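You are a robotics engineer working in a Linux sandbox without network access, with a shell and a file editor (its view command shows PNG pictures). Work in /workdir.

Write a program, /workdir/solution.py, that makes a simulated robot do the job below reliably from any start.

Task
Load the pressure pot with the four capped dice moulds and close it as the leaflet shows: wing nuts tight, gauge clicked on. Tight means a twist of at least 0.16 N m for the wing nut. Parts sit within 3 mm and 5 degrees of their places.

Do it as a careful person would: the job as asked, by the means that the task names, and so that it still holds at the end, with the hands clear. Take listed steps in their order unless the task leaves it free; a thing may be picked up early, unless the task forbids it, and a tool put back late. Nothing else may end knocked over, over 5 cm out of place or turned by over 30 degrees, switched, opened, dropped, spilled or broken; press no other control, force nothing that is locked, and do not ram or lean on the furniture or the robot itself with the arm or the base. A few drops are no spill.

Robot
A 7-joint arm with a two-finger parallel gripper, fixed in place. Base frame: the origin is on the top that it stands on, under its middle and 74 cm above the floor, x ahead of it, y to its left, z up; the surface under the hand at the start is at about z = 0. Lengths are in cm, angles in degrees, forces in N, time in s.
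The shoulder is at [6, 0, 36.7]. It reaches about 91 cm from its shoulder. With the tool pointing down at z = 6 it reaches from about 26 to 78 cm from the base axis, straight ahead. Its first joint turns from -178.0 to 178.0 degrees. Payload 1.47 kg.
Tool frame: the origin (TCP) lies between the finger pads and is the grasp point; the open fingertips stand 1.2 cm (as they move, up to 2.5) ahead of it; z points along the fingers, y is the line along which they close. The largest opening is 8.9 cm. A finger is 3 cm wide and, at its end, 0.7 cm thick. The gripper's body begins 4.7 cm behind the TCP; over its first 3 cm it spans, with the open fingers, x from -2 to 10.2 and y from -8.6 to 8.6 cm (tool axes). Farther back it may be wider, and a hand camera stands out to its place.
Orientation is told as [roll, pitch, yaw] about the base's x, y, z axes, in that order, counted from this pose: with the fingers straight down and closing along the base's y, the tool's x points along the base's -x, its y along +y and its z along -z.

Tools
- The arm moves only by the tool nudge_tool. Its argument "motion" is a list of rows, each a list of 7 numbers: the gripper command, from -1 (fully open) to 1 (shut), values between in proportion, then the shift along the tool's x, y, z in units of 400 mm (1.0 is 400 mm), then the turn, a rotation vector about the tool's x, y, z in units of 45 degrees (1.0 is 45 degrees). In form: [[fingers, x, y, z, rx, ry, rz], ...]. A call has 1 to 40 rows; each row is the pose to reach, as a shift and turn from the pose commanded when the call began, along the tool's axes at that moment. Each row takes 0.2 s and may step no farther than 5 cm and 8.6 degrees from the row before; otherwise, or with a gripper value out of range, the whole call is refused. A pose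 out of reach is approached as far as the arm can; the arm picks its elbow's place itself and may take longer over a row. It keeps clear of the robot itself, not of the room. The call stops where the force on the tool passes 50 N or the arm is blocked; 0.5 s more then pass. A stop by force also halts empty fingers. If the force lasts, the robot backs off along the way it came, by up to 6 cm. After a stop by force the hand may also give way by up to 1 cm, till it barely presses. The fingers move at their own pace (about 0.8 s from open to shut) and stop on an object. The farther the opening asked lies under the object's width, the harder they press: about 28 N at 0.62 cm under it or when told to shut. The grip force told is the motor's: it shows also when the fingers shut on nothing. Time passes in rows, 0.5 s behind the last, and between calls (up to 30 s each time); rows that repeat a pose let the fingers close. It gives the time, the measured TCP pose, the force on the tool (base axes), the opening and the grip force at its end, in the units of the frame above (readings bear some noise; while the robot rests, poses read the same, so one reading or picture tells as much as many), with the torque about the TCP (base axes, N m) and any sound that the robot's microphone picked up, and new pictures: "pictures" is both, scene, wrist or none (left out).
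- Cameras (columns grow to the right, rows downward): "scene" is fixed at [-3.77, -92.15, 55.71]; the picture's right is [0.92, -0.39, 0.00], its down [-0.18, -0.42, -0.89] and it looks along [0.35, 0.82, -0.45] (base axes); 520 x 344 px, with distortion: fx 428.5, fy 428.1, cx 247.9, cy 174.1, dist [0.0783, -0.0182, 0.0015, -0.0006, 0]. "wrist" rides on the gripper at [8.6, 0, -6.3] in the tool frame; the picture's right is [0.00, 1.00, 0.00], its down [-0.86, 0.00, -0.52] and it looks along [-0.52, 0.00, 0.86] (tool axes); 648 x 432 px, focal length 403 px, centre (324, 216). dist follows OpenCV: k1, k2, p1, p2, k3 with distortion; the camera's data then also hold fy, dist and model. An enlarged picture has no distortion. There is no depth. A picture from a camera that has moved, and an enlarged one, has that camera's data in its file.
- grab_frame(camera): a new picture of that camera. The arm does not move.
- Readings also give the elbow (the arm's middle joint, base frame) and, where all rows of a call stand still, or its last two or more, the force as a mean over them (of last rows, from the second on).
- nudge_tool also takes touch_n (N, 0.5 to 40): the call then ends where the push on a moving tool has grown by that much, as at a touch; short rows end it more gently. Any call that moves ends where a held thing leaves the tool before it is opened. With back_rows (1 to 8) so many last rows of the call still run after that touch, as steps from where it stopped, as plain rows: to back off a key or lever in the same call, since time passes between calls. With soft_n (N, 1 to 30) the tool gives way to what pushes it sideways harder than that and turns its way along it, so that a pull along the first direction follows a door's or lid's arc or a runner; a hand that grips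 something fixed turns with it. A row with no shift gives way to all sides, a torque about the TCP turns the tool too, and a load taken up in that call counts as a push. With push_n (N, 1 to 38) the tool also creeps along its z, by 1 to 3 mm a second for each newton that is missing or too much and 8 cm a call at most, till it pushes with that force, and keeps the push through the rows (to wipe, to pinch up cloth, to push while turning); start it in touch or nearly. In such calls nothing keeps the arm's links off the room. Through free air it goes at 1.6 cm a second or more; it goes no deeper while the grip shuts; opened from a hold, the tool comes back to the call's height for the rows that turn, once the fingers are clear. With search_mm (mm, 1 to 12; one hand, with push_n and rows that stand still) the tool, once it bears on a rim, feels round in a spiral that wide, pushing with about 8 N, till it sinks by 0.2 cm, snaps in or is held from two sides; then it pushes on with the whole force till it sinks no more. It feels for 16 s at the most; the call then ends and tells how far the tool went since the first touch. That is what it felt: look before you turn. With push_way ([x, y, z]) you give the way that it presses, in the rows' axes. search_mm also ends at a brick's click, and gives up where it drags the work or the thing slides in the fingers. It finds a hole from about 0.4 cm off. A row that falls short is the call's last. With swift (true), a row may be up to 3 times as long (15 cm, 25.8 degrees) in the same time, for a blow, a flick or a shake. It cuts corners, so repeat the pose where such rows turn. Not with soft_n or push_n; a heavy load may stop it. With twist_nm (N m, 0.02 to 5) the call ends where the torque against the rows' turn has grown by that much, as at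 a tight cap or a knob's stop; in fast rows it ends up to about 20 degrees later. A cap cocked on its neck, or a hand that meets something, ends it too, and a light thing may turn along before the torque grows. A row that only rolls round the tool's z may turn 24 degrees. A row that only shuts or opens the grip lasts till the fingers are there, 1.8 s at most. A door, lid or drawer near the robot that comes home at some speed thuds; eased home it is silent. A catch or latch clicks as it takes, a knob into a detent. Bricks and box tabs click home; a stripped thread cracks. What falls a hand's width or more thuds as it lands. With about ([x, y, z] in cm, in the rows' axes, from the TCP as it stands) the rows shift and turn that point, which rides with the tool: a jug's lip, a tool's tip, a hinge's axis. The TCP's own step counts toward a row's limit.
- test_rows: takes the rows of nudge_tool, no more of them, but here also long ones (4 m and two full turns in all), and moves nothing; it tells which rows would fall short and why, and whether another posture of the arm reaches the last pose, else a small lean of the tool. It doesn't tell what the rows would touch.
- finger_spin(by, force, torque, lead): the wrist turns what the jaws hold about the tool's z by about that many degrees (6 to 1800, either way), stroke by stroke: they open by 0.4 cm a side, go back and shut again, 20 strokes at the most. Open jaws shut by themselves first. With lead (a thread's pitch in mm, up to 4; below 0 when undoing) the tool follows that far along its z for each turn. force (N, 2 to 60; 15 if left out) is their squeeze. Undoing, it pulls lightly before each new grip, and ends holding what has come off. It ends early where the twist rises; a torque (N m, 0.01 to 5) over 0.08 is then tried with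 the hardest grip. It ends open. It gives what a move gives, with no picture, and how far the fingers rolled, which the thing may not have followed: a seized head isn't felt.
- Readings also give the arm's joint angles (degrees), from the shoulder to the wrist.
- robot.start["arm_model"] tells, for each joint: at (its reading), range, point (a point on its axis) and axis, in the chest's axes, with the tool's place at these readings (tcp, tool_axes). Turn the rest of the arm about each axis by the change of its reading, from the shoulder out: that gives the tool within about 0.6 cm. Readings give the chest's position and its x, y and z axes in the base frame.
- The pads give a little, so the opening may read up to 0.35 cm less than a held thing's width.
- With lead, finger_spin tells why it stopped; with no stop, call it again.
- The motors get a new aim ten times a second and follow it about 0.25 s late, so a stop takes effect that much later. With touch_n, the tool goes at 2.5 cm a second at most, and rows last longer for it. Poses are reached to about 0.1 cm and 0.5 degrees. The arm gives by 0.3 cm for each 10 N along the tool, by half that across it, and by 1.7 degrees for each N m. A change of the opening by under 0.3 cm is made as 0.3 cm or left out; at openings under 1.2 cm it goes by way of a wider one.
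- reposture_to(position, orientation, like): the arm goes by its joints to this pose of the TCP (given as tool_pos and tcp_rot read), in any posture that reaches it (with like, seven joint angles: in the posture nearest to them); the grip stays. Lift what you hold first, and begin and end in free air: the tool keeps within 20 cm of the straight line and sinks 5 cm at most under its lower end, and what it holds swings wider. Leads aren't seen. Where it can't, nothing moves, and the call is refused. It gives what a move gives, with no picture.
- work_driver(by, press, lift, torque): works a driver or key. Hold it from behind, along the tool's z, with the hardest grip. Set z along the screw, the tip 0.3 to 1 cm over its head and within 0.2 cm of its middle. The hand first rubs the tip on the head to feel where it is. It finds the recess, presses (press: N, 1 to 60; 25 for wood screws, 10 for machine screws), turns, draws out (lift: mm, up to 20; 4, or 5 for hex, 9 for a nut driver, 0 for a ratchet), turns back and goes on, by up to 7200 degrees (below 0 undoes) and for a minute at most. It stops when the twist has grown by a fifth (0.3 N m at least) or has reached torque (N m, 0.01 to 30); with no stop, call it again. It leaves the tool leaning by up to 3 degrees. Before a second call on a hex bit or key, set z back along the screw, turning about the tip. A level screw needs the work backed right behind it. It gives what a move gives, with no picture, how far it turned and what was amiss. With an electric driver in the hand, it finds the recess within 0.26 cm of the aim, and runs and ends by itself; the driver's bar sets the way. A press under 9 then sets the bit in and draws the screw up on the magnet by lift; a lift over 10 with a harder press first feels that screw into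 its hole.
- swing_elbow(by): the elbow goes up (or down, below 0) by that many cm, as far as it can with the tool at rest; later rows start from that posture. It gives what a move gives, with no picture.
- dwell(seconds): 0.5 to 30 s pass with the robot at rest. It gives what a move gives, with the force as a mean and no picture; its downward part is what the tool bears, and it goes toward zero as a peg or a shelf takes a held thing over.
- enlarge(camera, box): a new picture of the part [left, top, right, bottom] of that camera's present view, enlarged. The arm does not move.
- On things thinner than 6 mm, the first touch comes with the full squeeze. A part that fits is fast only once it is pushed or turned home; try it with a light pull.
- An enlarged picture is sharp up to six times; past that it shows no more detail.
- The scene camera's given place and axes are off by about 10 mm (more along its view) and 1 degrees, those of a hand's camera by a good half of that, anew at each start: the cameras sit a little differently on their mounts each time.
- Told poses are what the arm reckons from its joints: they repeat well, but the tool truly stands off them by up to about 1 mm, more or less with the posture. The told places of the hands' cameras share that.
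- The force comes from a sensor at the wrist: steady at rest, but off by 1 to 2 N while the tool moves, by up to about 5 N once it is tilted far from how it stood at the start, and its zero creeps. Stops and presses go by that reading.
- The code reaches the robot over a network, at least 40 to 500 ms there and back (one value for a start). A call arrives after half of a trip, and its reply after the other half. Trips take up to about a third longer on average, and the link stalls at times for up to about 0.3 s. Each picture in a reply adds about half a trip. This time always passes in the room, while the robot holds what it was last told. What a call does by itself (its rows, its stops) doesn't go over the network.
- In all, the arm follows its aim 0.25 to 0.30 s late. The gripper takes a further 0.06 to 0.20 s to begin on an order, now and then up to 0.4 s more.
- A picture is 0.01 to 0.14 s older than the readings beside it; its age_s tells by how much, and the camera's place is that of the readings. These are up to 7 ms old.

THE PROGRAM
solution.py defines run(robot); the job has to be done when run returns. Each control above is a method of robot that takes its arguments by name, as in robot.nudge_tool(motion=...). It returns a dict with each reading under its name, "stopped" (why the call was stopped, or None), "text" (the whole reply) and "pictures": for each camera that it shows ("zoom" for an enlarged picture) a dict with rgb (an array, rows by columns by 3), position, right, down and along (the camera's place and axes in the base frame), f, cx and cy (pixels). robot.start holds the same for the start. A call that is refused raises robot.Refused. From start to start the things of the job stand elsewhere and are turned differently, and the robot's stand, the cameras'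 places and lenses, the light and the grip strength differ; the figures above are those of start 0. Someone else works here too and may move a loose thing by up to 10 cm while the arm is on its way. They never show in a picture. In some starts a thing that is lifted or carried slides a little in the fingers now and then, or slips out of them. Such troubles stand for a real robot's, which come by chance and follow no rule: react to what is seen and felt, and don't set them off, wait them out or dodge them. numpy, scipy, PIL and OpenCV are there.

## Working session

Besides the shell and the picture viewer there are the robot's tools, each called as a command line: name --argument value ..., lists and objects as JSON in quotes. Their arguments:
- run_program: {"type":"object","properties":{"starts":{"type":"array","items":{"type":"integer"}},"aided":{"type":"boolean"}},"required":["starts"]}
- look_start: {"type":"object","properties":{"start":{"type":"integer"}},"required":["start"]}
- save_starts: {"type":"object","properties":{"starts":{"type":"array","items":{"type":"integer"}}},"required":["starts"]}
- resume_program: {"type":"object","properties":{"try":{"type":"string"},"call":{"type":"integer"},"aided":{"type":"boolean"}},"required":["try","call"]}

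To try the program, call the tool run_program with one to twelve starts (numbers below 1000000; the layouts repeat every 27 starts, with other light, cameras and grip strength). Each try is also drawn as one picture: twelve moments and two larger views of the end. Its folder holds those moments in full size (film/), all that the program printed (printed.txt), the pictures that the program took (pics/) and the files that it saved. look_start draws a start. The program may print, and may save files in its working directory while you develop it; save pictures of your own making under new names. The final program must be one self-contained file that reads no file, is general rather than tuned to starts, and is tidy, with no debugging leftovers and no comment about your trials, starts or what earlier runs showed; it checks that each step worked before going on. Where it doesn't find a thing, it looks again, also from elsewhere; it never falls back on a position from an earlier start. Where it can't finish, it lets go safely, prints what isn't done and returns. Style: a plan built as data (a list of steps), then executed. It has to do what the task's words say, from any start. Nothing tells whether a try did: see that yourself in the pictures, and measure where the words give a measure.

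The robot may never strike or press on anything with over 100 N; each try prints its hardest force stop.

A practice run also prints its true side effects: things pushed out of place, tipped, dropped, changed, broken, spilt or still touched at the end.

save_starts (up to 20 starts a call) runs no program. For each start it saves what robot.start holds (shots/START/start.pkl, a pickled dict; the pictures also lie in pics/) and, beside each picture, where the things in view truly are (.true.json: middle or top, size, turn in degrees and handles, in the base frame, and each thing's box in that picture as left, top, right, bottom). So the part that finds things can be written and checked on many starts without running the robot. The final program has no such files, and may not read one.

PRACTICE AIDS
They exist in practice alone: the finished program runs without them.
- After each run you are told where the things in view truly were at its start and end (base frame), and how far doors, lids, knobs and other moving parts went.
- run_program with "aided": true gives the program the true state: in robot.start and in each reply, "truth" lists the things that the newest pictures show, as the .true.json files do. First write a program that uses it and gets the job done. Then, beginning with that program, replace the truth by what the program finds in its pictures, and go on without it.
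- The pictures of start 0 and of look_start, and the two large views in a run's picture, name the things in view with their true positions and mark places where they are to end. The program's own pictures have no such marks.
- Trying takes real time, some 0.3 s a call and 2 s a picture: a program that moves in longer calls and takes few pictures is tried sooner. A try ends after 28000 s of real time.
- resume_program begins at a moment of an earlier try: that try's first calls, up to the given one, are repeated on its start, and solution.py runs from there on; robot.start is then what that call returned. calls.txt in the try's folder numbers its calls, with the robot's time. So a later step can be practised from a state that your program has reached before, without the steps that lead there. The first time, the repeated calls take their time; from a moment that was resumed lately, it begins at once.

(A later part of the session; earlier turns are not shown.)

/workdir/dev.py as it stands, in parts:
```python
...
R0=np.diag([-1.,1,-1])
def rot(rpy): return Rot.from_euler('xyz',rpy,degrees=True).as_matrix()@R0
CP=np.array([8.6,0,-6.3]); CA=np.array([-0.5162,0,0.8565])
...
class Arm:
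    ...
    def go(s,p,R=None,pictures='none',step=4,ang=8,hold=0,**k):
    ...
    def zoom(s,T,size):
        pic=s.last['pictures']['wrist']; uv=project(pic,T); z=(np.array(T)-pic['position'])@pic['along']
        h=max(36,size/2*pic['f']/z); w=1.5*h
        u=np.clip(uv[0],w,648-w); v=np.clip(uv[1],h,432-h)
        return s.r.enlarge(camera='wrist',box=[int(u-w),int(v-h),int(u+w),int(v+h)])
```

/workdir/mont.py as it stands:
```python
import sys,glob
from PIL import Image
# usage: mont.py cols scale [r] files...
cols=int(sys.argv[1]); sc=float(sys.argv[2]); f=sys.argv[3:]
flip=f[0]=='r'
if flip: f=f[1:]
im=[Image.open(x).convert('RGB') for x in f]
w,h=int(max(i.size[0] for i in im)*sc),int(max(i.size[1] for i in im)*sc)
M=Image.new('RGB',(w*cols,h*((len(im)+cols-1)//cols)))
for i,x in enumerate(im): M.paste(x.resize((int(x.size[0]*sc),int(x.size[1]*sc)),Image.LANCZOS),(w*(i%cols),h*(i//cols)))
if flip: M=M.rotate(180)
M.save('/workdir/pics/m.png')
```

View /workdir/pics/m.png

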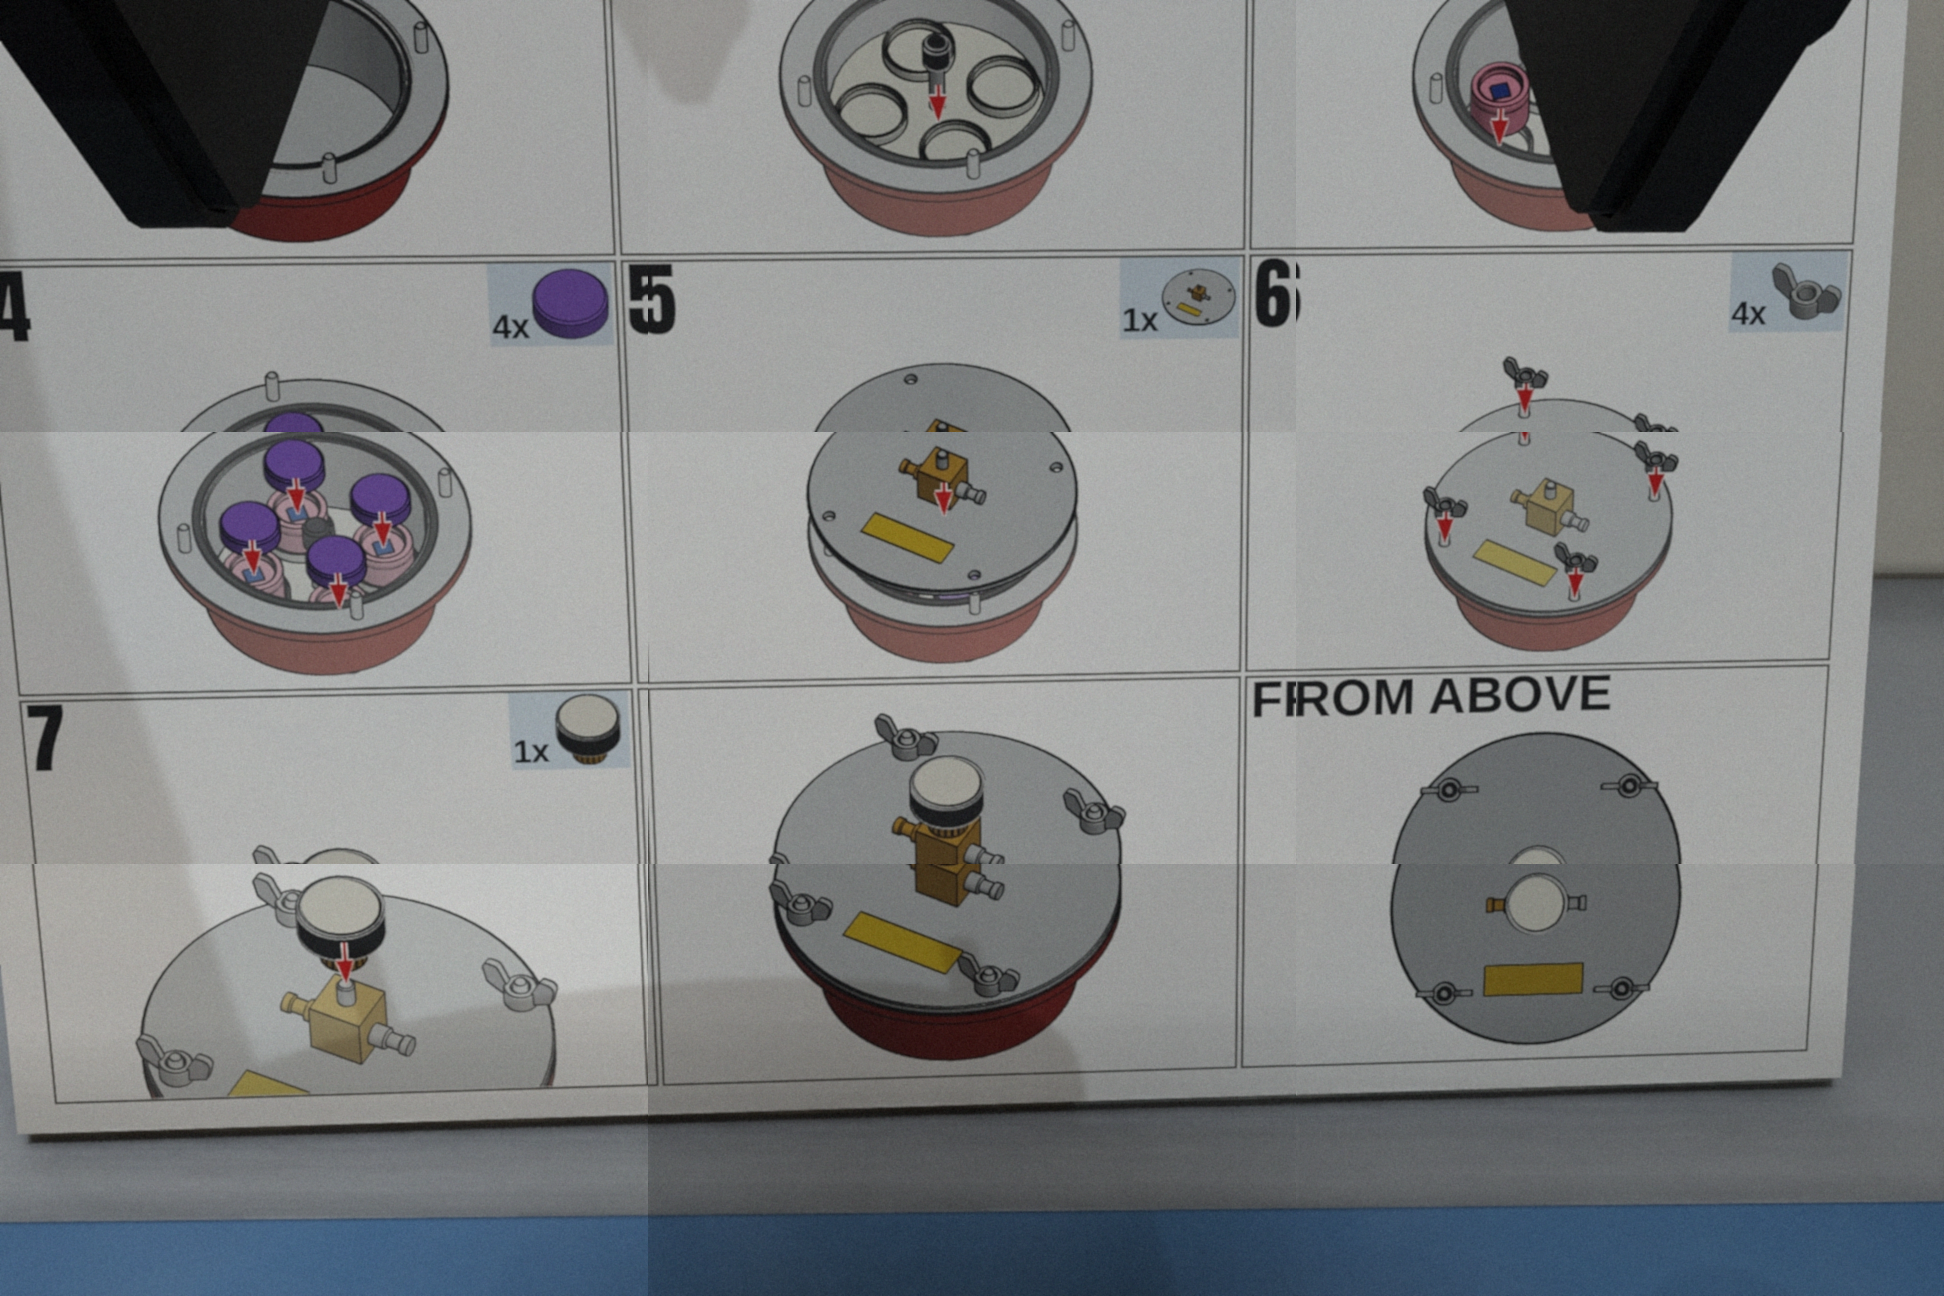

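```bash
cd /workdir; cat > kin0.py <<'E'
import pickle,numpy as np
from scipy.spatial.transform import Rotation as Rot
np.set_printoptions(precision=3,suppress=True)
for s in (0,1,8,26):
    d=pickle.load(open(f'shots/{s}/start.pkl','rb')); m=d['arm_model']
    at=np.array(m['at']); P=np.array(m['point']); A=np.array(m['axis']); tcp=np.array(m['tcp']); T=np.array(m['tool_axes']).T
    q0=np.array([0,0,0,180,0,0,0.])
    R=np.eye(3); t=np.zeros(3); 
    for i in range(7):
        print(i+1,R@P[i]+t,R@A[i])
        r=Rot.from_rotvec(A[i]/np.linalg.norm(A[i])*np.radians(q0[i]-at[i])).as_matrix()
        t=t+R@(P[i]-r@P[i]); R=R@r
    print(R@tcp+t); print(R@T); print(m['range'])
E
python3 kin0.py
```

```text
1 [6. 0. 0.] [0. 0. 1.]
2 [6. 0. 0.] [-0.  1.  0.]
3 [ 5.998 -0.002 29.302] [0. 0. 1.]
4 [11.256 -0.002 29.307] [ 0.  1. -0.]
5 [18.997 -0.002 -4.944] [-0.  0. -1.]
6 [18.997 -0.002 -4.944] [ 0.  1. -0.]
7 [ 26.593  -0.008 -14.645] [-0.  0. -1.]
[ 26.584  -0.01  -29.625]
[[ 1. -0. -0.]
 [-0. -1.  0.]
 [-0. -0. -1.]]
[[-175.0, 175.0], [-116.0, 118.0], [-175.0, 175.0], [-3.0, 181.0], [-175.0, 175.0], [-95.0, 178.0], [-175.0, 175.0]]
1 [6. 0. 0.] [0. 0. 1.]
2 [6. 0. 0.] [-0.  1.  0.]
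3 [ 6.003 -0.005 29.305] [0. 0. 1.]
4 [11.254  0.002 29.299] [0. 1. 0.]
5 [19.009  0.006 -4.947] [-0.  0. -1.]
6 [19.009  0.006 -4.947] [0. 1. 0.]
7 [ 26.607   0.007 -14.648] [-0. -0. -1.]
[ 26.607   0.005 -29.628]
[[ 1.  0. -0.]
 [ 0. -1. -0.]
 [-0.  0. -1.]]
[[-175.0, 175.0], [-116.0, 118.0], [-175.0, 175.0], [-3.0, 181.0], [-175.0, 175.0], [-95.0, 178.0], [-175.0, 175.0]]
1 [6. 0. 0.] [0. 0. 1.]
2 [6. 0. 0.] [-0.  1.  0.]
3 [ 5.997 -0.003 29.306] [-0.  0.  1.]
4 [11.248 -0.001 29.302] [-0.  1.  0.]
5 [19.005 -0.001 -4.952] [ 0. -0. -1.]
6 [19.005 -0.001 -4.952] [0. 1. 0.]
7 [ 26.6     0.002 -14.657] [ 0. -0. -1.]
[ 26.603   0.009 -29.637]
[[ 1. -0.  0.]
 [-0. -1. -0.]
 [ 0.  0. -1.]]
[[-175.0, 175.0], [-116.0, 118.0], [-175.0, 175.0], [-3.0, 181.0], [-175.0, 175.0], [-95.0, 178.0], [-175.0, 175.0]]
1 [6. 0. 0.] [0. 0. 1.]
2 [6. 0. 0.] [0. 1. 0.]
3 [ 6.004  0.002 29.307] [0. 0. 1.]
4 [11.257 -0.002 29.305] [ 0.  1. -0.]
5 [18.998 -0.006 -4.938] [-0. -0. -1.]
6 [18.998 -0.006 -4.938] [0. 1. 0.]
7 [ 26.602  -0.01  -14.636] [-0.  0. -1.]
[ 26.601  -0.017 -29.616]
[[ 1. -0. -0.]
 [-0. -1.  0.]
 [-0. -0. -1.]]
[[-175.0, 175.0], [-116.0, 118.0], [-175.0, 175.0], [-3.0, 181.0], [-175.0, 175.0], [-95.0, 178.0], [-175.0, 175.0]]
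```

```bash
cd /workdir; cat > kin.py <<'E'
import numpy as np
from scipy.spatial.transform import Rotation as Rot
S=np.array([6,0,36.7]); EV=np.array([5.25,0,29.3]); WV=np.array([7.75,0,-34.25]); TV=np.array([7.6,0,-24.68])
FL=np.diag([1.,-1,-1])
LIM=np.array([[-175.0, 175.0], [-116.0, 118.0], [-175.0, 175.0], [-3.0, 181.0], [-175.0, 175.0], [-95.0, 178.0], [-175.0, 175.0]])
def Rz(a):
    a=np.radians(a); c,s=np.cos(a),np.sin(a); o,z=np.ones_like(c),np.zeros_like(c)
    return np.stack([c,-s,z,s,c,z,z,z,o],-1).reshape(np.shape(a)+(3,3))
def Ry(a):
    a=np.radians(a); c,s=np.cos(a),np.sin(a); o,z=np.ones_like(c),np.zeros_like(c)
    return np.stack([c,z,s,z,o,z,-s,z,c],-1).reshape(np.shape(a)+(3,3))
def frames(q):
    q=np.asarray(q,float)
    R1=Rz(q[...,0]); R2=R1@Ry(q[...,1]); R3=R2@Rz(q[...,2]); E=S+R3@EV; R4=R3@Ry(q[...,3]-180); W=E+R4@WV
    R5=R4@Rz(-q[...,4]); R6=R5@Ry(q[...,5]); p=W+R6@TV; R=R6@Rz(-q[...,6])@FL
    return dict(R1=R1,R2=R2,R3=R3,E=E,R4=R4,W=W,R5=R5,R6=R6,p=p,R=R)
def fk(q):
    f=frames(q); return f['p'],f['R']
def wrap(a): return (a+180)%360-180
def ik(p,R,step=3.,margin=0):
    q7=np.arange(-174,174.1,step)
    R6=R@FL@Rz(q7); D=np.asarray(p)-R6@TV-S; L=np.linalg.norm(D,axis=1)
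    le,lw=np.linalg.norm(EV),np.linalg.norm(WV)
    c=(L**2-le**2-lw**2)/(2*le*lw); ok=np.abs(c)<1
    q7,R6,D,L,c=q7[ok],R6[ok],D[ok],L[ok],c[ok]
    if not len(q7): return np.zeros((0,7))
    a0=np.degrees(np.arctan2(WV[0],WV[2])-np.arctan2(EV[0],EV[2]))
    t=np.degrees(np.arccos(c))-a0
    v=EV+Ry(t)@WV; v/=L[:,None]; d=D/L[:,None]
    y=np.cross([0,0,1.],d); y/=np.linalg.norm(y,axis=1)[:,None]
    ey=np.tile([0,1.,0],(len(t),1))
    Fv=np.stack([v,ey,np.cross(v,ey)],-1); Fd=np.stack([d,y,np.cross(d,y)],-1)
    R30=Fd@Fv.transpose(0,2,1); f=(R30@Ry(t))[:,:,2]; a6=R6[:,:,1]
    fd=(f*d).sum(1); C=fd*(d*a6).sum(1); A=(f*a6).sum(1)-C; B=(np.cross(d,f)*a6).sum(1)
    r=np.hypot(A,B); ok=np.abs(C)<r
    out=[]
    for sg in (1,-1):
        psi=np.arctan2(B,A)+sg*np.arccos(np.clip(-C/np.maximum(r,1e-9),-1,1))
        R3=Rot.from_rotvec(d*psi[:,None]).as_matrix()@R30
        M=(R3@Ry(t)).transpose(0,2,1)@R6
        q5=-np.degrees(np.arctan2(-M[:,0,1],M[:,1,1])); q6=np.degrees(np.arctan2(-M[:,2,0],M[:,2,2]))
        q6=np.where(q6<-120,q6+360,q6)
        for s2 in (1,-1):
            q2=s2*np.degrees(np.arccos(np.clip(R3[:,2,2],-1,1)))
            q1=np.degrees(np.arctan2(s2*R3[:,1,2],s2*R3[:,0,2])); q3=np.degrees(np.arctan2(s2*R3[:,2,1],-s2*R3[:,2,0]))
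            out.append(np.stack([q1,q2,q3,t+180,q5,q6,q7],1)[ok])
    q=np.concatenate(out)
    return q[((q>LIM[:,0]+margin)&(q<LIM[:,1]-margin)).all(1)]
if __name__=='__main__':
    from dev import rot
    np.set_printoptions(precision=1,suppress=True,linewidth=200)
    print(fk([-19.8, -53.6, 29.3, 165.1, 35.1, 37.8, 162.2]))
    for P in [(20,6.5,11),(22.5,1,7),(18.5,12.1,3),(9.1,-14.2,1.5),(32,68.8,2),(37.5,-57.5,4)]:
        yaw=180+np.degrees(np.arctan2(P[1],P[0]-6))
        q=ik(P,rot([0,0,yaw]),10); p,R=fk(q); print(P,len(q),np.abs(p-P).max() if len(q) else '')
        f=frames(q)
        for i in range(len(q)):
            if abs(q[i,2])<100 and f['E'][i,2]>35: print('  ',q[i],f['E'][i],f['W'][i])
E
python3 kin.py
```

```text
(array([40. ,  3.3, 33. ]), array([[-0.9,  0. ,  0.5],
       [ 0. ,  1. ,  0. ],
       [-0.5,  0. , -0.9]]))
(20, 6.5, 11) 36 3.1441516057384433e-13
   [ -63.1    3.5   93.1  162.7  168.6  -17.8 -164. ] [11.4  1.  66. ] [25.7 11.5 35.7]
   [ -63.5    5.8   96.6  163.3  161.4  -18.2 -154. ] [11.7  0.2 65.9] [24.8 12.4 35.7]
   [ -63.4    8.3   99.5  164.2  154.1  -18.9 -144. ] [12.1 -0.7 65.8] [23.7 13.1 35.7]
   [-53.   55.1  95.9 175.   99.3 -55.8 -84. ] [ 24.4 -15.8  53.9] [16.1 13.  35.7]
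   [ 103.7   48.   -98.   174.5 -102.9  -49.    86. ] [ 6.  21.9 56.9] [22.7 -0.6 35.7]
   [ 113.2    7.7  -99.   164.  -155.6  -18.8  146. ] [ 9.5  4.9 65.8] [27.5  5.3 35.7]
   [ 113.3    5.3  -96.   163.2 -162.8  -18.1  156. ] [ 9.9  4.1 65.9] [27.6  6.6 35.7]
   [ 112.7    3.   -92.2  162.6 -170.   -17.8  166. ] [10.3  3.3 66. ] [27.5  7.9 35.7]
   [ 116.9   -3.5  -86.9  162.7  168.6  -17.8 -164. ] [11.4  1.  66. ] [25.7 11.5 35.7]
   [ 116.5   -5.8  -83.4  163.3  161.4  -18.2 -154. ] [11.7  0.2 65.9] [24.8 12.4 35.7]
   [ 116.6   -8.3  -80.5  164.2  154.1  -18.9 -144. ] [12.1 -0.7 65.8] [23.7 13.1 35.7]
   [ 117.   -11.1  -78.1  165.4  146.7  -20.  -134. ] [12.6 -1.7 65.7] [22.5 13.7 35.7]
   [ 117.8  -14.3  -76.3  166.9  139.   -21.5 -124. ] [13.3 -3.  65.4] [21.2 14.  35.7]
   [ 119.   -18.5  -75.3  168.6  131.   -24.  -114. ] [14.3 -4.5 64.9] [19.9 14.1 35.7]
   [ 120.8  -24.1  -75.4  170.5  122.5  -28.  -104. ] [15.9 -6.7 64. ] [18.6 14.  35.7]
   [123.3 -33.2 -77.5 172.7 112.8 -35.4 -94. ] [18.6 -9.8 61.8] [17.3 13.6 35.7]
   [127.  -55.1 -84.1 175.   99.3 -55.8 -84. ] [ 24.4 -15.8  53.9] [16.1 13.  35.7]
   [ -76.3  -48.    82.   174.5 -102.9  -49.    86. ] [ 6.  21.9 56.9] [22.7 -0.6 35.7]
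   [ -72.9  -30.9   76.8  172.2 -114.9  -33.5   96. ] [ 6.8 14.9 62.5] [23.9 -0.  35.7]
   [ -70.6  -22.8   75.3  170.1 -124.3  -27.   106. ] [ 7.4 11.2 64.2] [25.   0.8 35.7]
   [ -68.9  -17.5   75.4  168.2 -132.7  -23.4  116. ] [ 8.   8.9 65. ] [25.9  1.7 35.7]
   [ -67.8  -13.6   76.6  166.6 -140.6  -21.2  126. ] [ 8.6  7.2 65.5] [26.6  2.8 35.7]
   [ -67.1  -10.5   78.5  165.2 -148.2  -19.7  136. ] [ 9.1  6.  65.7] [27.2  4.  35.7]
   [ -66.8   -7.7   81.   164.  -155.6  -18.8  146. ] [ 9.5  4.9 65.8] [27.5  5.3 35.7]
   [ -66.7   -5.3   84.   163.2 -162.8  -18.1  156. ] [ 9.9  4.1 65.9] [27.6  6.6 35.7]
   [ -67.3   -3.    87.8  162.6 -170.   -17.8  166. ] [10.3  3.3 66. ] [27.5  7.9 35.7]
(22.5, 1, 7) 58 1.567634910770721e-12
   [-62.7  48.2  78.9 174.1  84.2 -47.3 -74. ] [ 20.9 -17.6  55.5] [20.   8.2 31.7]
   [ 72.3   1.2 -41.5 179.   81.3   0.8 -54. ] [10.7  3.3 65.9] [17.7  6.9 31.7]
   [ 73.4   2.  -95.  180.8 -71.1  -2.1  46. ] [11.2 -1.  66. ] [17.6 -4.8 31.7]
   [-92.6   3.2  67.9 178.5 -84.3   3.   56. ] [10.7 -3.8 65.8] [18.6 -5.5 31.7]
   [ 72.1  59.2 -77.8 173.6 -81.6 -58.1  76. ] [18.8 22.9 50.8] [21.1 -6.5 31.7]
   [-106.6   -2.    85.   180.8  -71.1   -2.1   46. ] [11.2 -1.  66. ] [17.6 -4.8 31.7]
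   [  -0.5   11.7    8.8  159.6  168.5   -9.  -164. ] [17.1  0.7 64.3] [29.7  3.5 31.7]
   [  -3.1   11.6   14.3  160.2  161.3   -8.9 -154. ] [16.9  0.7 64.4] [29.1  4.7 31.7]
   [  -5.9   11.5   20.   161.2  154.    -8.9 -144. ] [16.8  0.7 64.4] [28.4  5.8 31.7]
   [  -9.    11.3   25.9  162.4  146.7   -8.9 -134. ] [16.6  0.6 64.5] [27.4  6.8 31.7]
   [ -12.5   11.    32.   163.8  139.2   -8.9 -124. ] [16.4  0.5 64.6] [26.4  7.5 31.7]
   [ -16.7   10.8   38.5  165.5  131.5   -9.  -114. ] [16.1  0.4 64.7] [25.2  8.1 31.7]
   [ -21.7   10.7   45.6  167.4  123.6   -9.1 -104. ] [15.8  0.1 64.8] [23.9  8.5 31.7]
   [-28.   10.7  53.5 169.5 115.3  -9.5 -94. ] [15.5 -0.3 64.9] [22.6  8.6 31.7]
   [-36.1  11.3  62.8 171.8 106.5 -10.5 -84. ] [15.3 -1.  65. ] [21.2  8.5 31.7]
   [-48.4  15.7  74.5 174.1  95.8 -15.2 -74. ] [15.9 -3.6 64.5] [20.   8.2 31.7]
   [128.   45.1 -80.3 179.   98.7  44.9 -54. ] [-3.1 20.  56.8] [17.7  6.9 31.7]
   [-131.4   77.3   71.3  180.8 -108.9   77.5   46. ] [ -9.4 -25.   41.5] [17.6 -4.8 31.7]
   [-117.8   33.4   82.   178.5  -95.7   33.3   56. ] [  2.8 -17.2  60.7] [18.6 -5.5 31.7]
   [ 52.1  13.8 -71.8 173.6 -98.4 -13.2  76. ] [15.2  3.7 64.8] [21.1 -6.5 31.7]
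   [  41.2   11.1  -60.8  171.3 -108.3  -10.2   86. ] [15.2  1.9 65. ] [22.4 -6.6 31.7]
   [  33.5   10.6  -51.9  169.1 -117.    -9.4   96. ] [15.4  1.3 64.9] [23.8 -6.5 31.7]
   [  27.6   10.7  -44.1  167.  -125.2   -9.1  106. ] [15.8  1.  64.8] [25.  -6.2 31.7]
   [  22.7   10.9  -37.2  165.2 -133.1   -9.   116. ] [16.1  0.8 64.7] [26.2 -5.6 31.7]
   [  18.7   11.1  -30.7  163.5 -140.7   -8.9  126. ] [16.4  0.7 64.6] [27.3 -4.9 31.7]
   [  15.3   11.3  -24.7  162.1 -148.1   -8.9  136. ] [16.6  0.6 64.5] [28.3 -3.9 31.7]
   [  12.2   11.5  -18.8  161.  -155.5   -8.9  146. ] [16.8  0.6 64.4] [29.  -2.9 31.7]
   [   9.5   11.7  -13.2  160.1 -162.7   -8.9  156. ] [17.   0.6 64.4] [29.6 -1.7 31.7]
   [   6.9   11.8   -7.7  159.5 -170.    -9.   166. ] [17.1  0.6 64.3] [30.  -0.4 31.7]
   [-52.  -45.1  99.7 179.   98.7  44.9 -54. ] [-3.1 20.  56.8] [17.7  6.9 31.7]
   [ 62.2 -33.4 -98.  178.5 -95.7  33.3  56. ] [  2.8 -17.2  60.7] [18.6 -5.5 31.7]
(18.5, 12.1, 3) 83 1.1368683772161603e-13
   [-19.8  69.3  63.4 169.8  67.3 -65.  -74. ] [34.2 -5.2 44.8] [11.9 15.9 27.7]
   [-10.6  52.   60.6 172.   66.6 -48.4 -64. ] [31.1 -0.  52.7] [11.4 14.7 27.7]
   [ -1.9  39.9  55.6 174.2  61.9 -36.9 -54. ] [27.2  3.6 57.3] [11.  13.4 27.7]
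   [  5.8  32.3  49.1 176.2  54.1 -30.  -44. ] [24.1  5.8 59.6] [10.9 12.1 27.7]
   [ 13.1  27.3  41.3 178.   44.  -25.8 -34. ] [21.7  7.2 60.9] [11.  10.8 27.7]
   [ 20.7  23.7  31.7 179.5  32.3 -23.4 -24. ] [19.9  8.2 61.7] [11.4  9.5 27.7]
   [ 29.5  21.4  19.9 180.6  19.4 -21.9 -14. ] [18.4  9.1 62.2] [11.9  8.3 27.7]
   [ 60.5  21.8 -22.4 180.4 -22.  -22.2  16. ] [15.3 12.4 62.1] [14.7  5.5 27.7]
   [ 69.1  24.4 -33.8 179.3 -34.8 -23.7  26. ] [14.5 13.9 61.6] [15.9  5.  27.7]
   [ 76.5  28.1 -43.  177.7 -46.2 -26.5  36. ] [13.5 15.9 60.7] [17.2  4.6 27.7]
   [ 83.8  33.6 -50.5 175.8 -55.8 -31.1  46. ] [12.1 18.4 59.3] [18.5  4.5 27.7]
   [ 91.7  41.9 -56.7 173.7 -63.1 -38.8  56. ] [ 9.7 21.8 56.6] [19.8  4.6 27.7]
   [100.5  55.  -61.4 171.5 -67.1 -51.4  66. ] [ 5.9 25.9 51.4] [21.1  5.  27.7]
   [109.8  73.2 -63.6 169.3 -67.  -68.7  76. ] [ 0.7 28.6 42.9] [22.3  5.5 27.7]
   [  48.1   22.7    0.8  155.8  168.7   -1.5 -164. ] [16.7 12.1 61.7] [22.3 18.7 27.7]
   [  50.9   22.5    1.   156.4  161.7   -1.2 -154. ] [16.1 12.5 61.8] [21.1 19.2 27.7]
   [  54.1   22.1    0.6  157.3  154.6   -0.6 -144. ] [15.3 12.9 61.9] [19.8 19.6 27.7]
   [  58.1   21.8   -0.5  158.5  147.6    0.3 -134. ] [14.3 13.3 62. ] [18.5 19.7 27.7]
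   [  63.3   21.3   -2.8  159.9  140.6    1.6 -124. ] [13.2 13.8 62.1] [17.2 19.6 27.7]
   [  70.4   21.    -7.1  161.6  133.7    3.5 -114. ] [11.8 14.3 62.2] [15.9 19.2 27.7]
   [  80.6   21.   -14.2  163.4  127.     6.3 -104. ] [ 9.8 14.8 62.2] [14.7 18.7 27.7]
   [ 95.   22.1 -25.3 165.4 120.8  10.8 -94. ] [ 6.9 15.5 62.1] [13.6 17.9 27.7]
   [113.8  26.  -39.9 167.6 115.6  18.2 -84. ] [ 2.4 16.4 61.3] [12.7 17.  27.7]
   [133.7  35.6 -53.5 169.8 112.7  30.5 -74. ] [-4.5 17.1 58.7] [11.9 15.9 27.7]
   [150.8  52.3 -60.7 172.  113.4  48.7 -64. ] [-13.4  16.1  52.6] [11.4 14.7 27.7]
   [164.7  72.2 -60.1 174.2 118.1  69.4 -54. ] [-20.5  12.   43.2] [11.  13.4 27.7]
   [ -86.5   86.3   55.5  175.8 -124.2   83.9   46. ] [ 12.1 -29.1  35.6] [18.5  4.5 27.7]
   [ -73.9   68.3   60.8  173.7 -116.9   65.3   56. ] [ 18.2 -25.8  45.2] [19.8  4.6 27.7]
   [ -59.5   48.5   59.9  171.5 -112.9   44.7   66. ] [ 21.9 -18.1  54.1] [21.1  5.  27.7]
   [ -41.7   33.1   51.2  169.3 -113.    27.5   76. ] [22.7 -9.4 59.5] [22.3  5.5 27.7]
   [ -21.6   24.9   36.8  167.1 -116.5   16.4   86. ] [22.2 -3.  61.5] [23.4  6.3 27.7]
   [  -3.6   21.7   22.7  165.  -122.     9.7   96. ] [21.4  1.1 62.1] [24.3  7.2 27.7]
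   [   9.9   20.9   12.5  163.  -128.3    5.6  106. ] [20.8  3.7 62.2] [25.1  8.3 27.7]
   [  19.3   21.     6.   161.2 -135.1    3.1  116. ] [20.3  5.6 62.2] [25.6  9.5 27.7]
   [  26.    21.4    2.2  159.6 -142.     1.3  126. ] [19.9  7.  62.1] [26.  10.8 27.7]
   [  30.9   21.8    0.2  158.3 -149.     0.1  136. ] [19.5  8.1 61.9] [26.1 12.1 27.7]
   [  34.7   22.2   -0.8  157.1 -156.1   -0.7  146. ] [19.1  9.  61.8] [26.  13.4 27.7]
   [  37.9   22.5   -1.   156.3 -163.1   -1.3  156. ] [18.7  9.8 61.8] [25.6 14.7 27.7]
   [  40.6   22.7   -0.7  155.7 -170.1   -1.6  166. ] [18.3 10.5 61.7] [25.1 15.9 27.7]
(9.1, -14.2, 1.5) 78 8.526512829121202e-14
   [-145.3   81.1   54.8  172.4   56.   -76.8  -74. ] [-15.7 -20.3  38.2] [ 15.8 -10.6  26.2]
   [-136.7   68.    53.5  174.4   55.5  -64.7  -64. ] [-11.7 -22.5  44.8] [15.1 -9.5 26.2]
   [-128.2   56.8   50.3  176.3   52.2  -54.5  -54. ] [ -7.1 -23.2  50. ] [14.2 -8.5 26.2]
   [-119.9   48.    45.2  178.2   46.4  -46.7  -44. ] [ -2.9 -22.9  53.6] [13.1 -7.7 26.2]
   [-111.5   41.4   38.2  179.8   38.3  -41.3  -34. ] [  0.8 -22.1  55.9] [11.9 -7.1 26.2]
   [-50.9  37.5 -31.1 180.9 -30.5 -38.3  26. ] [ 17.4 -18.3  57.2] [ 4.4 -8.2 26.2]
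   [-42.2  42.6 -39.7 179.5 -40.1 -42.2  36. ] [ 20.6 -17.8  55.5] [ 3.4 -9.1 26.2]
   [-33.8  49.6 -46.3 177.8 -47.8 -48.1  46. ] [ 24.4 -16.9  52.9] [  2.6 -10.2  26.2]
   [-25.5  58.8 -51.1 175.9 -53.1 -56.3  56. ] [ 28.4 -15.2  49.1] [  2.  -11.4  26.2]
   [-17.   70.5 -53.9 174.  -55.8 -67.   66. ] [ 32.2 -12.4  43.6] [  1.7 -12.7  26.2]
   [ -8.4  83.8 -54.8 172.  -55.8 -79.3  76. ] [34.5 -8.5 36.8] [  1.5 -14.   26.2]
   [ -69.9   25.2   -2.1  159.8  169.9    5.1 -164. ] [ 11.7 -16.2  61. ] [ 12.7 -20.9  26.2]
   [ -64.6   25.1   -3.8  160.4  163.6    5.7 -154. ] [ 13.1 -15.7  61. ] [ 13.8 -20.2  26.2]
   [ -58.7   25.1   -6.1  161.2  157.3    6.7 -144. ] [ 14.4 -14.9  61. ] [ 14.8 -19.3  26.2]
   [ -52.    25.1   -9.1  162.3  151.2    8.  -134. ] [ 15.9 -14.   61. ] [ 15.6 -18.2  26.2]
   [ -44.    25.3  -13.4  163.5  145.2   10.  -124. ] [ 17.5 -12.8  61. ] [ 16.2 -17.   26.2]
   [ -34.3   25.9  -19.   165.   139.4   12.7 -114. ] [ 19.3 -11.2  60.9] [ 16.5 -15.7  26.2]
   [ -22.8   27.4  -26.2  166.7  134.    16.4 -104. ] [21.4 -9.  60.6] [ 16.7 -14.4  26.2]
   [ -9.5  30.3 -34.5 168.5 129.4  21.7 -94. ] [23.8 -6.  59.8] [ 16.6 -13.1  26.2]
   [  4.8  35.5 -42.7 170.4 125.8  29.1 -84. ] [26.4 -1.9 58.3] [ 16.3 -11.8  26.2]
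   [ 19.1  43.7 -49.1 172.4 124.   39.  -74. ] [28.8  3.7 55.5] [ 15.8 -10.6  26.2]
   [ 32.6  54.7 -52.1 174.4 124.5  51.4 -64. ] [29.9 10.4 51. ] [15.1 -9.5 26.2]
   [ 45.1  67.  -50.9 176.3 127.8  64.7 -54. ] [28.8 17.2 45.1] [14.2 -8.5 26.2]
   [ 56.9  78.4 -46.1 178.2 133.6  77.1 -44. ] [25.2 22.6 39. ] [13.1 -7.7 26.2]
   [ 150.    76.3   47.3  177.8 -132.2   74.8   46. ] [-21.3  11.3  40.2] [  2.6 -10.2  26.2]
   [ 161.9   64.5   51.5  175.9 -126.9   62.1   56. ] [-21.8   4.7  46.3] [  2.  -11.4  26.2]
   [ 174.6   52.3   51.8  174.  -124.2   48.8   66. ] [-19.5  -1.7  52. ] [  1.7 -12.7  26.2]
   [-171.7   41.8   48.1  172.  -124.2   36.8   76. ] [-15.3  -7.1  56.2] [  1.5 -14.   26.2]
   [-157.3   34.2   41.2  170.  -126.4   27.4   86. ] [-10.9 -10.8  58.7] [  1.6 -15.3  26.2]
   [-143.1   29.5   32.8  168.1 -130.2   20.5   96. ] [ -6.9 -13.3  60. ] [  1.9 -16.6  26.2]
   [-130.1   27.    24.7  166.3 -135.1   15.6  106. ] [ -3.6 -14.8  60.6] [  2.4 -17.8  26.2]
   [-118.9   25.7   17.8  164.7 -140.5   12.   116. ] [ -0.9 -15.8  60.9] [  3.1 -18.9  26.2]
   [-109.7   25.2   12.4  163.3 -146.3    9.5  126. ] [  1.3 -16.5  61. ] [  4.  -19.9  26.2]
   [-102.    25.1    8.4  162.  -152.4    7.7  136. ] [  3.2 -16.9  61. ] [  5.1 -20.7  26.2]
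   [ -95.4   25.1    5.5  161.  -158.6    6.4  146. ] [  4.9 -17.1  61. ] [  6.3 -21.3  26.2]
   [ -89.7   25.2    3.4  160.3 -164.8    5.6  156. ] [  6.4 -17.2  61. ] [  7.6 -21.6  26.2]
   [ -84.5   25.2    1.8  159.8 -171.1    5.   166. ] [  7.8 -17.1  61. ] [  8.9 -21.8  26.2]
(32, 68.8, 2) 0 
(37.5, -57.5, 4) 14 2.1316282072803006e-14
   [-33.1  71.1 -45.1  71.2  52.1  58.2 -24. ] [ 28.2 -18.9  42.7] [ 36.9 -49.9  28.7]
   [-45.4  62.9 -23.2  73.2  27.6  49.4 -14. ] [ 24.4 -21.6  45.8] [ 35.6 -50.1  28.7]
   [-56.8  60.   -6.3  74.2   7.6  46.2  -4. ] [ 20.8 -23.7  46.8] [ 34.3 -50.6  28.7]
   [-68.   60.3   9.6  74.1 -11.5  46.5   6. ] [ 17.3 -25.6  46.7] [ 33.2 -51.3  28.7]
   [-79.5  63.9  27.   72.9 -31.9  50.5  16. ] [ 13.5 -27.5  45.4] [ 32.2 -52.1  28.7]
   [-92.2  74.2  51.2  70.7 -58.6  61.4  26. ] [  9.  -29.2  41.5] [ 31.3 -53.1  28.7]
```

```bash
cd /workdir; cat >> dev.py <<'E'
import kin
def rpy(R): return [float(x) for x in Rot.from_matrix(R@R0.T).as_euler('xyz',degrees=True)]
def best_q(p,R,qnow,w=0.002):
    q=kin.ik(p,R,2.)
    if not len(q): return None
    m=np.minimum(q-kin.LIM[:,0],kin.LIM[:,1]-q)
    E=kin.frames(q)['E']
    c=(1/(m+2)).sum(1)*10+w*np.abs(q-qnow).sum(1)-E[:,2]*0.02
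    return q[np.argmin(c)]
def repo(a,p,R,q=None):
    if q is None: q=best_q(p,R,np.array(a.last['joint angles']))
    a.last=a.r.reposture_to(position=[float(x) for x in p],orientation=rpy(R),like=[float(x) for x in q])
    a.p=np.array(p,float); a.R=R; L=a.last
    print('repo',np.round(p,2),L['tool_pos'],L['tcp_rot'],L['joint angles'],np.round(q),L['stopped'],L['clock'])
def shot(a,T,dist,yaw,pitch=0,size=None,via=None):
    R=rot([0,pitch,yaw]); p=np.array(T)-dist*R@CA-R@CP
    try:
        if via:
            if a.p[2]<via: a.go([a.p[0],a.p[1],via])
            repo(a,[p[0],p[1],max(via,p[2])],R)
        a.go(p,R,pictures='wrist',hold=1)
    except a.r.Refused as e:
        print('refused',e); return
    if size: a.zoom(T,size)
E
cat > solution.py <<'E'
import sys; sys.path.insert(0,'/workdir')
from dev import *
def run(robot):
    a=Arm(robot)
    robot.enlarge(camera='scene',box=[0,80,260,300])
    shot(a,(42.8,-37.9,2),26,120,25,22,via=28)
    a.zoom((42.8,-37.9,4),8)
    shot(a,(42.8,-37.9,3),24,-5,-35,8,via=28)
    shot(a,(24.7,-34.6,2),16,130,28,4,via=28)
    shot(a,(24.7,-34.6,2),22,221,-35,4,via=28)
    shot(a,(20.4,-42.9,2),22,122,-35,4,via=28)
    shot(a,(33.6,-17,3),22,170,-35,6,via=28)
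    shot(a,(26.5,0,6),30,180,25,22,via=28)
    shot(a,(26.5,0,6),30,120,-25,16,via=28)
    a.zoom((33,-6.5,10),4)
    shot(a,(22.5,21,3),26,200,25,16,via=28)
    shot(a,(22.5,21,3),26,200,-30,12,via=28)
    shot(a,(26,39.5,3),18,220,28,6,via=28)
    shot(a,(26,39.5,3),22,240,-35,6,via=28)
    shot(a,(37.5,39.5,2),22,260,-38,6,via=28)
    shot(a,(14,0,8),42,180,0,via=28)
    shot(a,(10,-15,5),36,130,-10,via=28)
E
```

```text
(no output)
```

run_program --starts '[0]'

```text
start 0: the program crashed; ended at 91 s after 48 calls; force stops 0; side effects: none; picture: runs/006_start0/film.png
truly, at the start (base frame, cm): mould carrier middle [22.5, 21.0, 4.2], turned -90.0 degrees; dice mould middle [18.5, 39.5, 2.5], turned 90.0 degrees; mould cap middle [37.5, 39.5, 1.9], turned 90.0 degrees; dice mould middle [18.5, 32.1, 2.5], turned 90.0 degrees; mould cap middle [33.7, 46.9, 0.9], turned 66.0 degrees; dice mould middle [26.0, 39.5, 2.5], turned 90.0 degrees; mould cap middle [44.7, 34.1, 1.9], turned -40.0 degrees; dice mould middle [28.2, 33.4, 2.5], turned 135.0 degrees; mould cap middle [41.1, 2.6, 1.9], turned -138.0 degrees; pot cover middle [42.8, -37.9, 3.5], turned 91.0 degrees; wing nut middle [9.1, -14.2, 1.1], turned 66.0 degrees; wing nut middle [24.7, -34.6, 2.1], turned -49.0 degrees; wing nut middle [8.3, -26.2, 1.1], turned 103.0 degrees; wing nut middle [20.4, -42.9, 2.1], turned -58.0 degrees; pressure gauge middle [33.6, -17.0, 2.9], turned 106.0 degrees; pressure pot middle [26.5, 0.0, 6.0], turned -90.0 degrees
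truly, at the end (base frame, cm): mould carrier middle [22.5, 21.0, 4.2], turned -90.0 degrees; dice mould middle [18.5, 39.5, 2.5], turned 90.0 degrees; mould cap middle [37.5, 39.5, 1.9], turned 90.0 degrees; dice mould middle [18.5, 32.1, 2.5], turned 90.0 degrees; mould cap middle [33.7, 46.9, 0.9], turned 66.0 degrees; dice mould middle [26.0, 39.5, 2.5], turned 90.0 degrees; mould cap middle [44.7, 34.1, 1.9], turned -40.0 degrees; dice mould middle [28.2, 33.4, 2.5], turned 135.0 degrees; mould cap middle [41.1, 2.6, 1.9], turned -138.0 degrees; pot cover middle [42.8, -37.9, 3.5], turned 91.0 degrees; wing nut middle [9.1, -14.2, 1.1], turned 66.0 degrees; wing nut middle [24.7, -34.6, 2.1], turned -49.0 degrees; wing nut middle [8.3, -26.2, 1.1], turned 103.0 degrees; wing nut middle [20.4, -42.9, 2.1], turned -58.0 degrees; pressure gauge middle [33.6, -17.0, 2.9], turned 106.0 degrees; teal t-shirt middle [30.7, 66.8, 4.6], its own corners (two of the hem, then the upper outer ends) [[31.2, 69.6, 4.6], [21.4, 65.8, 0.1], [29.0, 69.4, 0.1], [38.0, 54.9, 0.1]], the middle of its top edge [29.5, 63.9, 0.7], 12% lying open
26 20.19 28.  ] [20.25, 20.11, 28.01] [0.0, 24.9, -159.7] [98.7, -26.6, -10.7, 154.4, 141.7, -48.8, -86.5] [ 99. -26. -11. 154. 142. -49. -86.] None 61.5
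go [20.26 20.19 19.51] [20.3, 20.18, 19.47] [-0.1, 24.9, -159.9] [93.5, -13.5, -1.8, 163.9, 129.2, -31.6, -63.9] [0.1, -0.1, 0.3] 8.88
go [20.26 20.19 28.  ] [20.29, 20.12, 27.93] [-0.2, 24.9, -159.8] [97.3, -26.5, -9.7, 154.4, 142.2, -48.3, -87.1] [-0.2, 0.2, -0.4] 8.88
repo [33.93 25.16 28.  ] [33.92, 25.2, 27.94] [0.1, -29.9, -160.2] [54.1, 8.9, -18.2, 114.0, 10.4, 86.7, 12.2] [ 54.   9. -18. 114.  10.  87.  12.] None 69.4
go [33.93 25.16 14.42] [33.92, 25.14, 14.41] [0.1, -29.9, -160.2] [52.0, 22.4, -15.4, 120.8, 14.9, 67.6, 6.9] [0.3, 0.0, 0.1] 8.88
go [33.93 25.16 28.  ] [33.95, 25.09, 27.93] [0.1, -29.8, -160.2] [51.5, 8.6, -15.6, 114.2, 10.0, 86.5, 12.5] [-0.2, -0.1, -0.3] 8.88
repo [23.19 37.14 28.  ] [23.2, 37.13, 28.01] [0.1, 28.2, -139.9] [49.8, -22.8, 19.0, 156.4, -17.0, 21.2, 43.5] [ 51. -23.  18. 156. -18.  21.  44.] None 76.6
go [23.19 37.14 11.37] [23.14, 37.15, 11.33] [0.0, 28.1, -140.0] [5.4, 21.7, 56.1, 147.2, -108.8, 26.3, 119.3] [0.1, 0.5, 0.1] 8.88
go [23.19 37.14 28.  ] [23.13, 37.06, 27.96] [0.1, 28.1, -139.8] [47.4, -23.3, 21.8, 156.7, -14.0, 20.9, 41.4] [0.3, 0.2, -0.4] 8.88
repo [30.73 47.69 28.  ] [30.77, 47.68, 27.98] [-0.3, -34.9, -119.8] [52.7, 54.6, 21.8, 45.3, -12.4, 117.0, 9.0] [ 52.  55.  24.  45. -14. 117.  10.] None 85.3
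go [30.73 47.69 11.69] [30.71, 47.69, 11.66] [-0.2, -34.9, -119.9] [51.2, 62.1, 20.1, 59.3, -13.9, 96.1, 9.5] [0.6, 0.1, -0.1] 8.88
go [30.73 47.69 28.  ] [30.71, 47.63, 27.99] [-0.2, -34.8, -119.9] [52.1, 54.2, 22.8, 46.3, -12.9, 116.6, 9.4] [0.2, 0.2, 0.3] 8.88
Traceback (most recent call last):
  File "solution.py", line 20, in run
    shot(a,(37.5,39.5,2),22,260,-38,6,via=28)
    ~~~~^^^^^^^^^^^^^^^^^^^^^^^^^^^^^^^^^^^^^
  File "/workdir/dev.py", line 56, in shot
    repo(a,[p[0],p[1],max(via,p[2])],R)
    ~~~~^^^^^^^^^^^^^^^^^^^^^^^^^^^^^^^
  File "/workdir/dev.py", line 48, in repo
    a.last=a.r.reposture_to(position=[float(x) for x in p],orientation=rpy(R),like=[float(x) for x in q])
                                                                                                      ^
TypeError: 'NoneType' object is not iterable
```

```bash
cd /workdir; ls runs/006_start0/pics/*.png | xargs -n1 basename | tr '\n' ' '; grep -v '^go' runs/006_start0/printed.txt | cut -c1-200 | head -14; python3 mont.py 3 1 r $(ls runs/006_start0/pics/*zoom.png | tail -n +2 | head -12)
```

```text
000_scene.png 000_wrist.png 001_zoom.png 003_wrist.png 005_zoom.png 006_zoom.png 010_wrist.png 011_zoom.png 015_wrist.png 017_zoom.png 021_wrist.png 022_zoom.png 026_wrist.png 028_zoom.png 032_wrist.png 033_zoom.png 038_wrist.png 039_zoom.png 040_zoom.png 045_wrist.png 046_zoom.png 050_wrist.png 051_zoom.png 055_wrist.png 056_zoom.png 060_wrist.png 062_zoom.png repo [ 41.61 -35.84  28.  ] [41.59, -35.83, 27.97] [0.0, 24.7, 120.1] [-40.5, -2.5, -3.9, 137.2, -17.6, 22.4, 30.4] [-52.  -3.   8. 137. -17.  22.  30.] None 3.9
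repo [ 31.56 -36.92  28.  ] [31.58, -36.87, 27.97] [0.3, -35.3, -5.4] [-47.0, -9.3, -17.8, 142.0, 48.0, 38.1, 83.7] [-47.  -9. -18. 142.  47.  38.  84.] None 11.2
repo [ 22.27 -31.71  28.  ] [22.27, -31.7, 28.0] [0.1, 28.0, 130.0] [-49.3, -37.8, -19.8, 167.8, -10.0, 21.7, -9.6] [-49. -38. -20. 168. -10.  22. -10.] None 19.3
repo [ 31.83 -28.4   28.  ] [31.85, -28.45, 28.06] [-0.1, -34.9, -138.6] [-23.0, -5.0, -6.8, 133.8, -36.2, 68.6, -52.3] [-25.  -5.  -5. 134. -36.  69. -52.] None 28.0
repo [ 25.41 -50.92  28.  ] [25.47, -50.93, 28.03] [-0.2, -34.9, 122.3] [-62.9, 56.5, -9.4, 40.1, 0.7, 118.1, -12.7] [-64.  56.  -8.  40.  -0. 118. -12.] None 36.0
repo [ 42.91 -18.64  28.  ] [42.87, -18.72, 27.99] [0.1, -35.1, 170.0] [-18.0, 20.4, -5.2, 98.8, -6.0, 95.2, -12.2] [-18.  20.  -5.  99.  -6.  95. -12.] None 44.2
refused it found no way there; nothing moved
repo [ 33.72 -12.5   28.  ] [33.67, -12.54, 27.96] [-0.1, -25.1, 119.9] [-21.1, -10.8, -11.3, 135.4, 9.8, 77.7, 24.3] [-24. -11.  -9. 135.  10.  78.  24.] None 52.4
repo [20.26 20.19 28.  ] [20.25, 20.11, 28.01] [0.0, 24.9, -159.7] [98.7, -26.6, -10.7, 154.4, 141.7, -48.8, -86.5] [ 99. -26. -11. 154. 142. -49. -86.] None 61.5
repo [33.93 25.16 28.  ] [33.92, 25.2, 27.94] [0.1, -29.9, -160.2] [54.1, 8.9, -18.2, 114.0, 10.4, 86.7, 12.2] [ 54.   9. -18. 114.  10.  87.  12.] None 69.4
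repo [23.19 37.14 28.  ] [23.2, 37.13, 28.01] [0.1, 28.2, -139.9] [49.8, -22.8, 19.0, 156.4, -17.0, 21.2, 43.5] [ 51. -23.  18. 156. -18.  21.  44.] None 76.6
repo [30.73 47.69 28.  ] [30.77, 47.68, 27.98] [-0.3, -34.9, -119.8] [52.7, 54.6, 21.8, 45.3, -12.4, 117.0, 9.0] [ 52.  55.  24.  45. -14. 117.  10.] None 85.3
Traceback (most recent call last):
```

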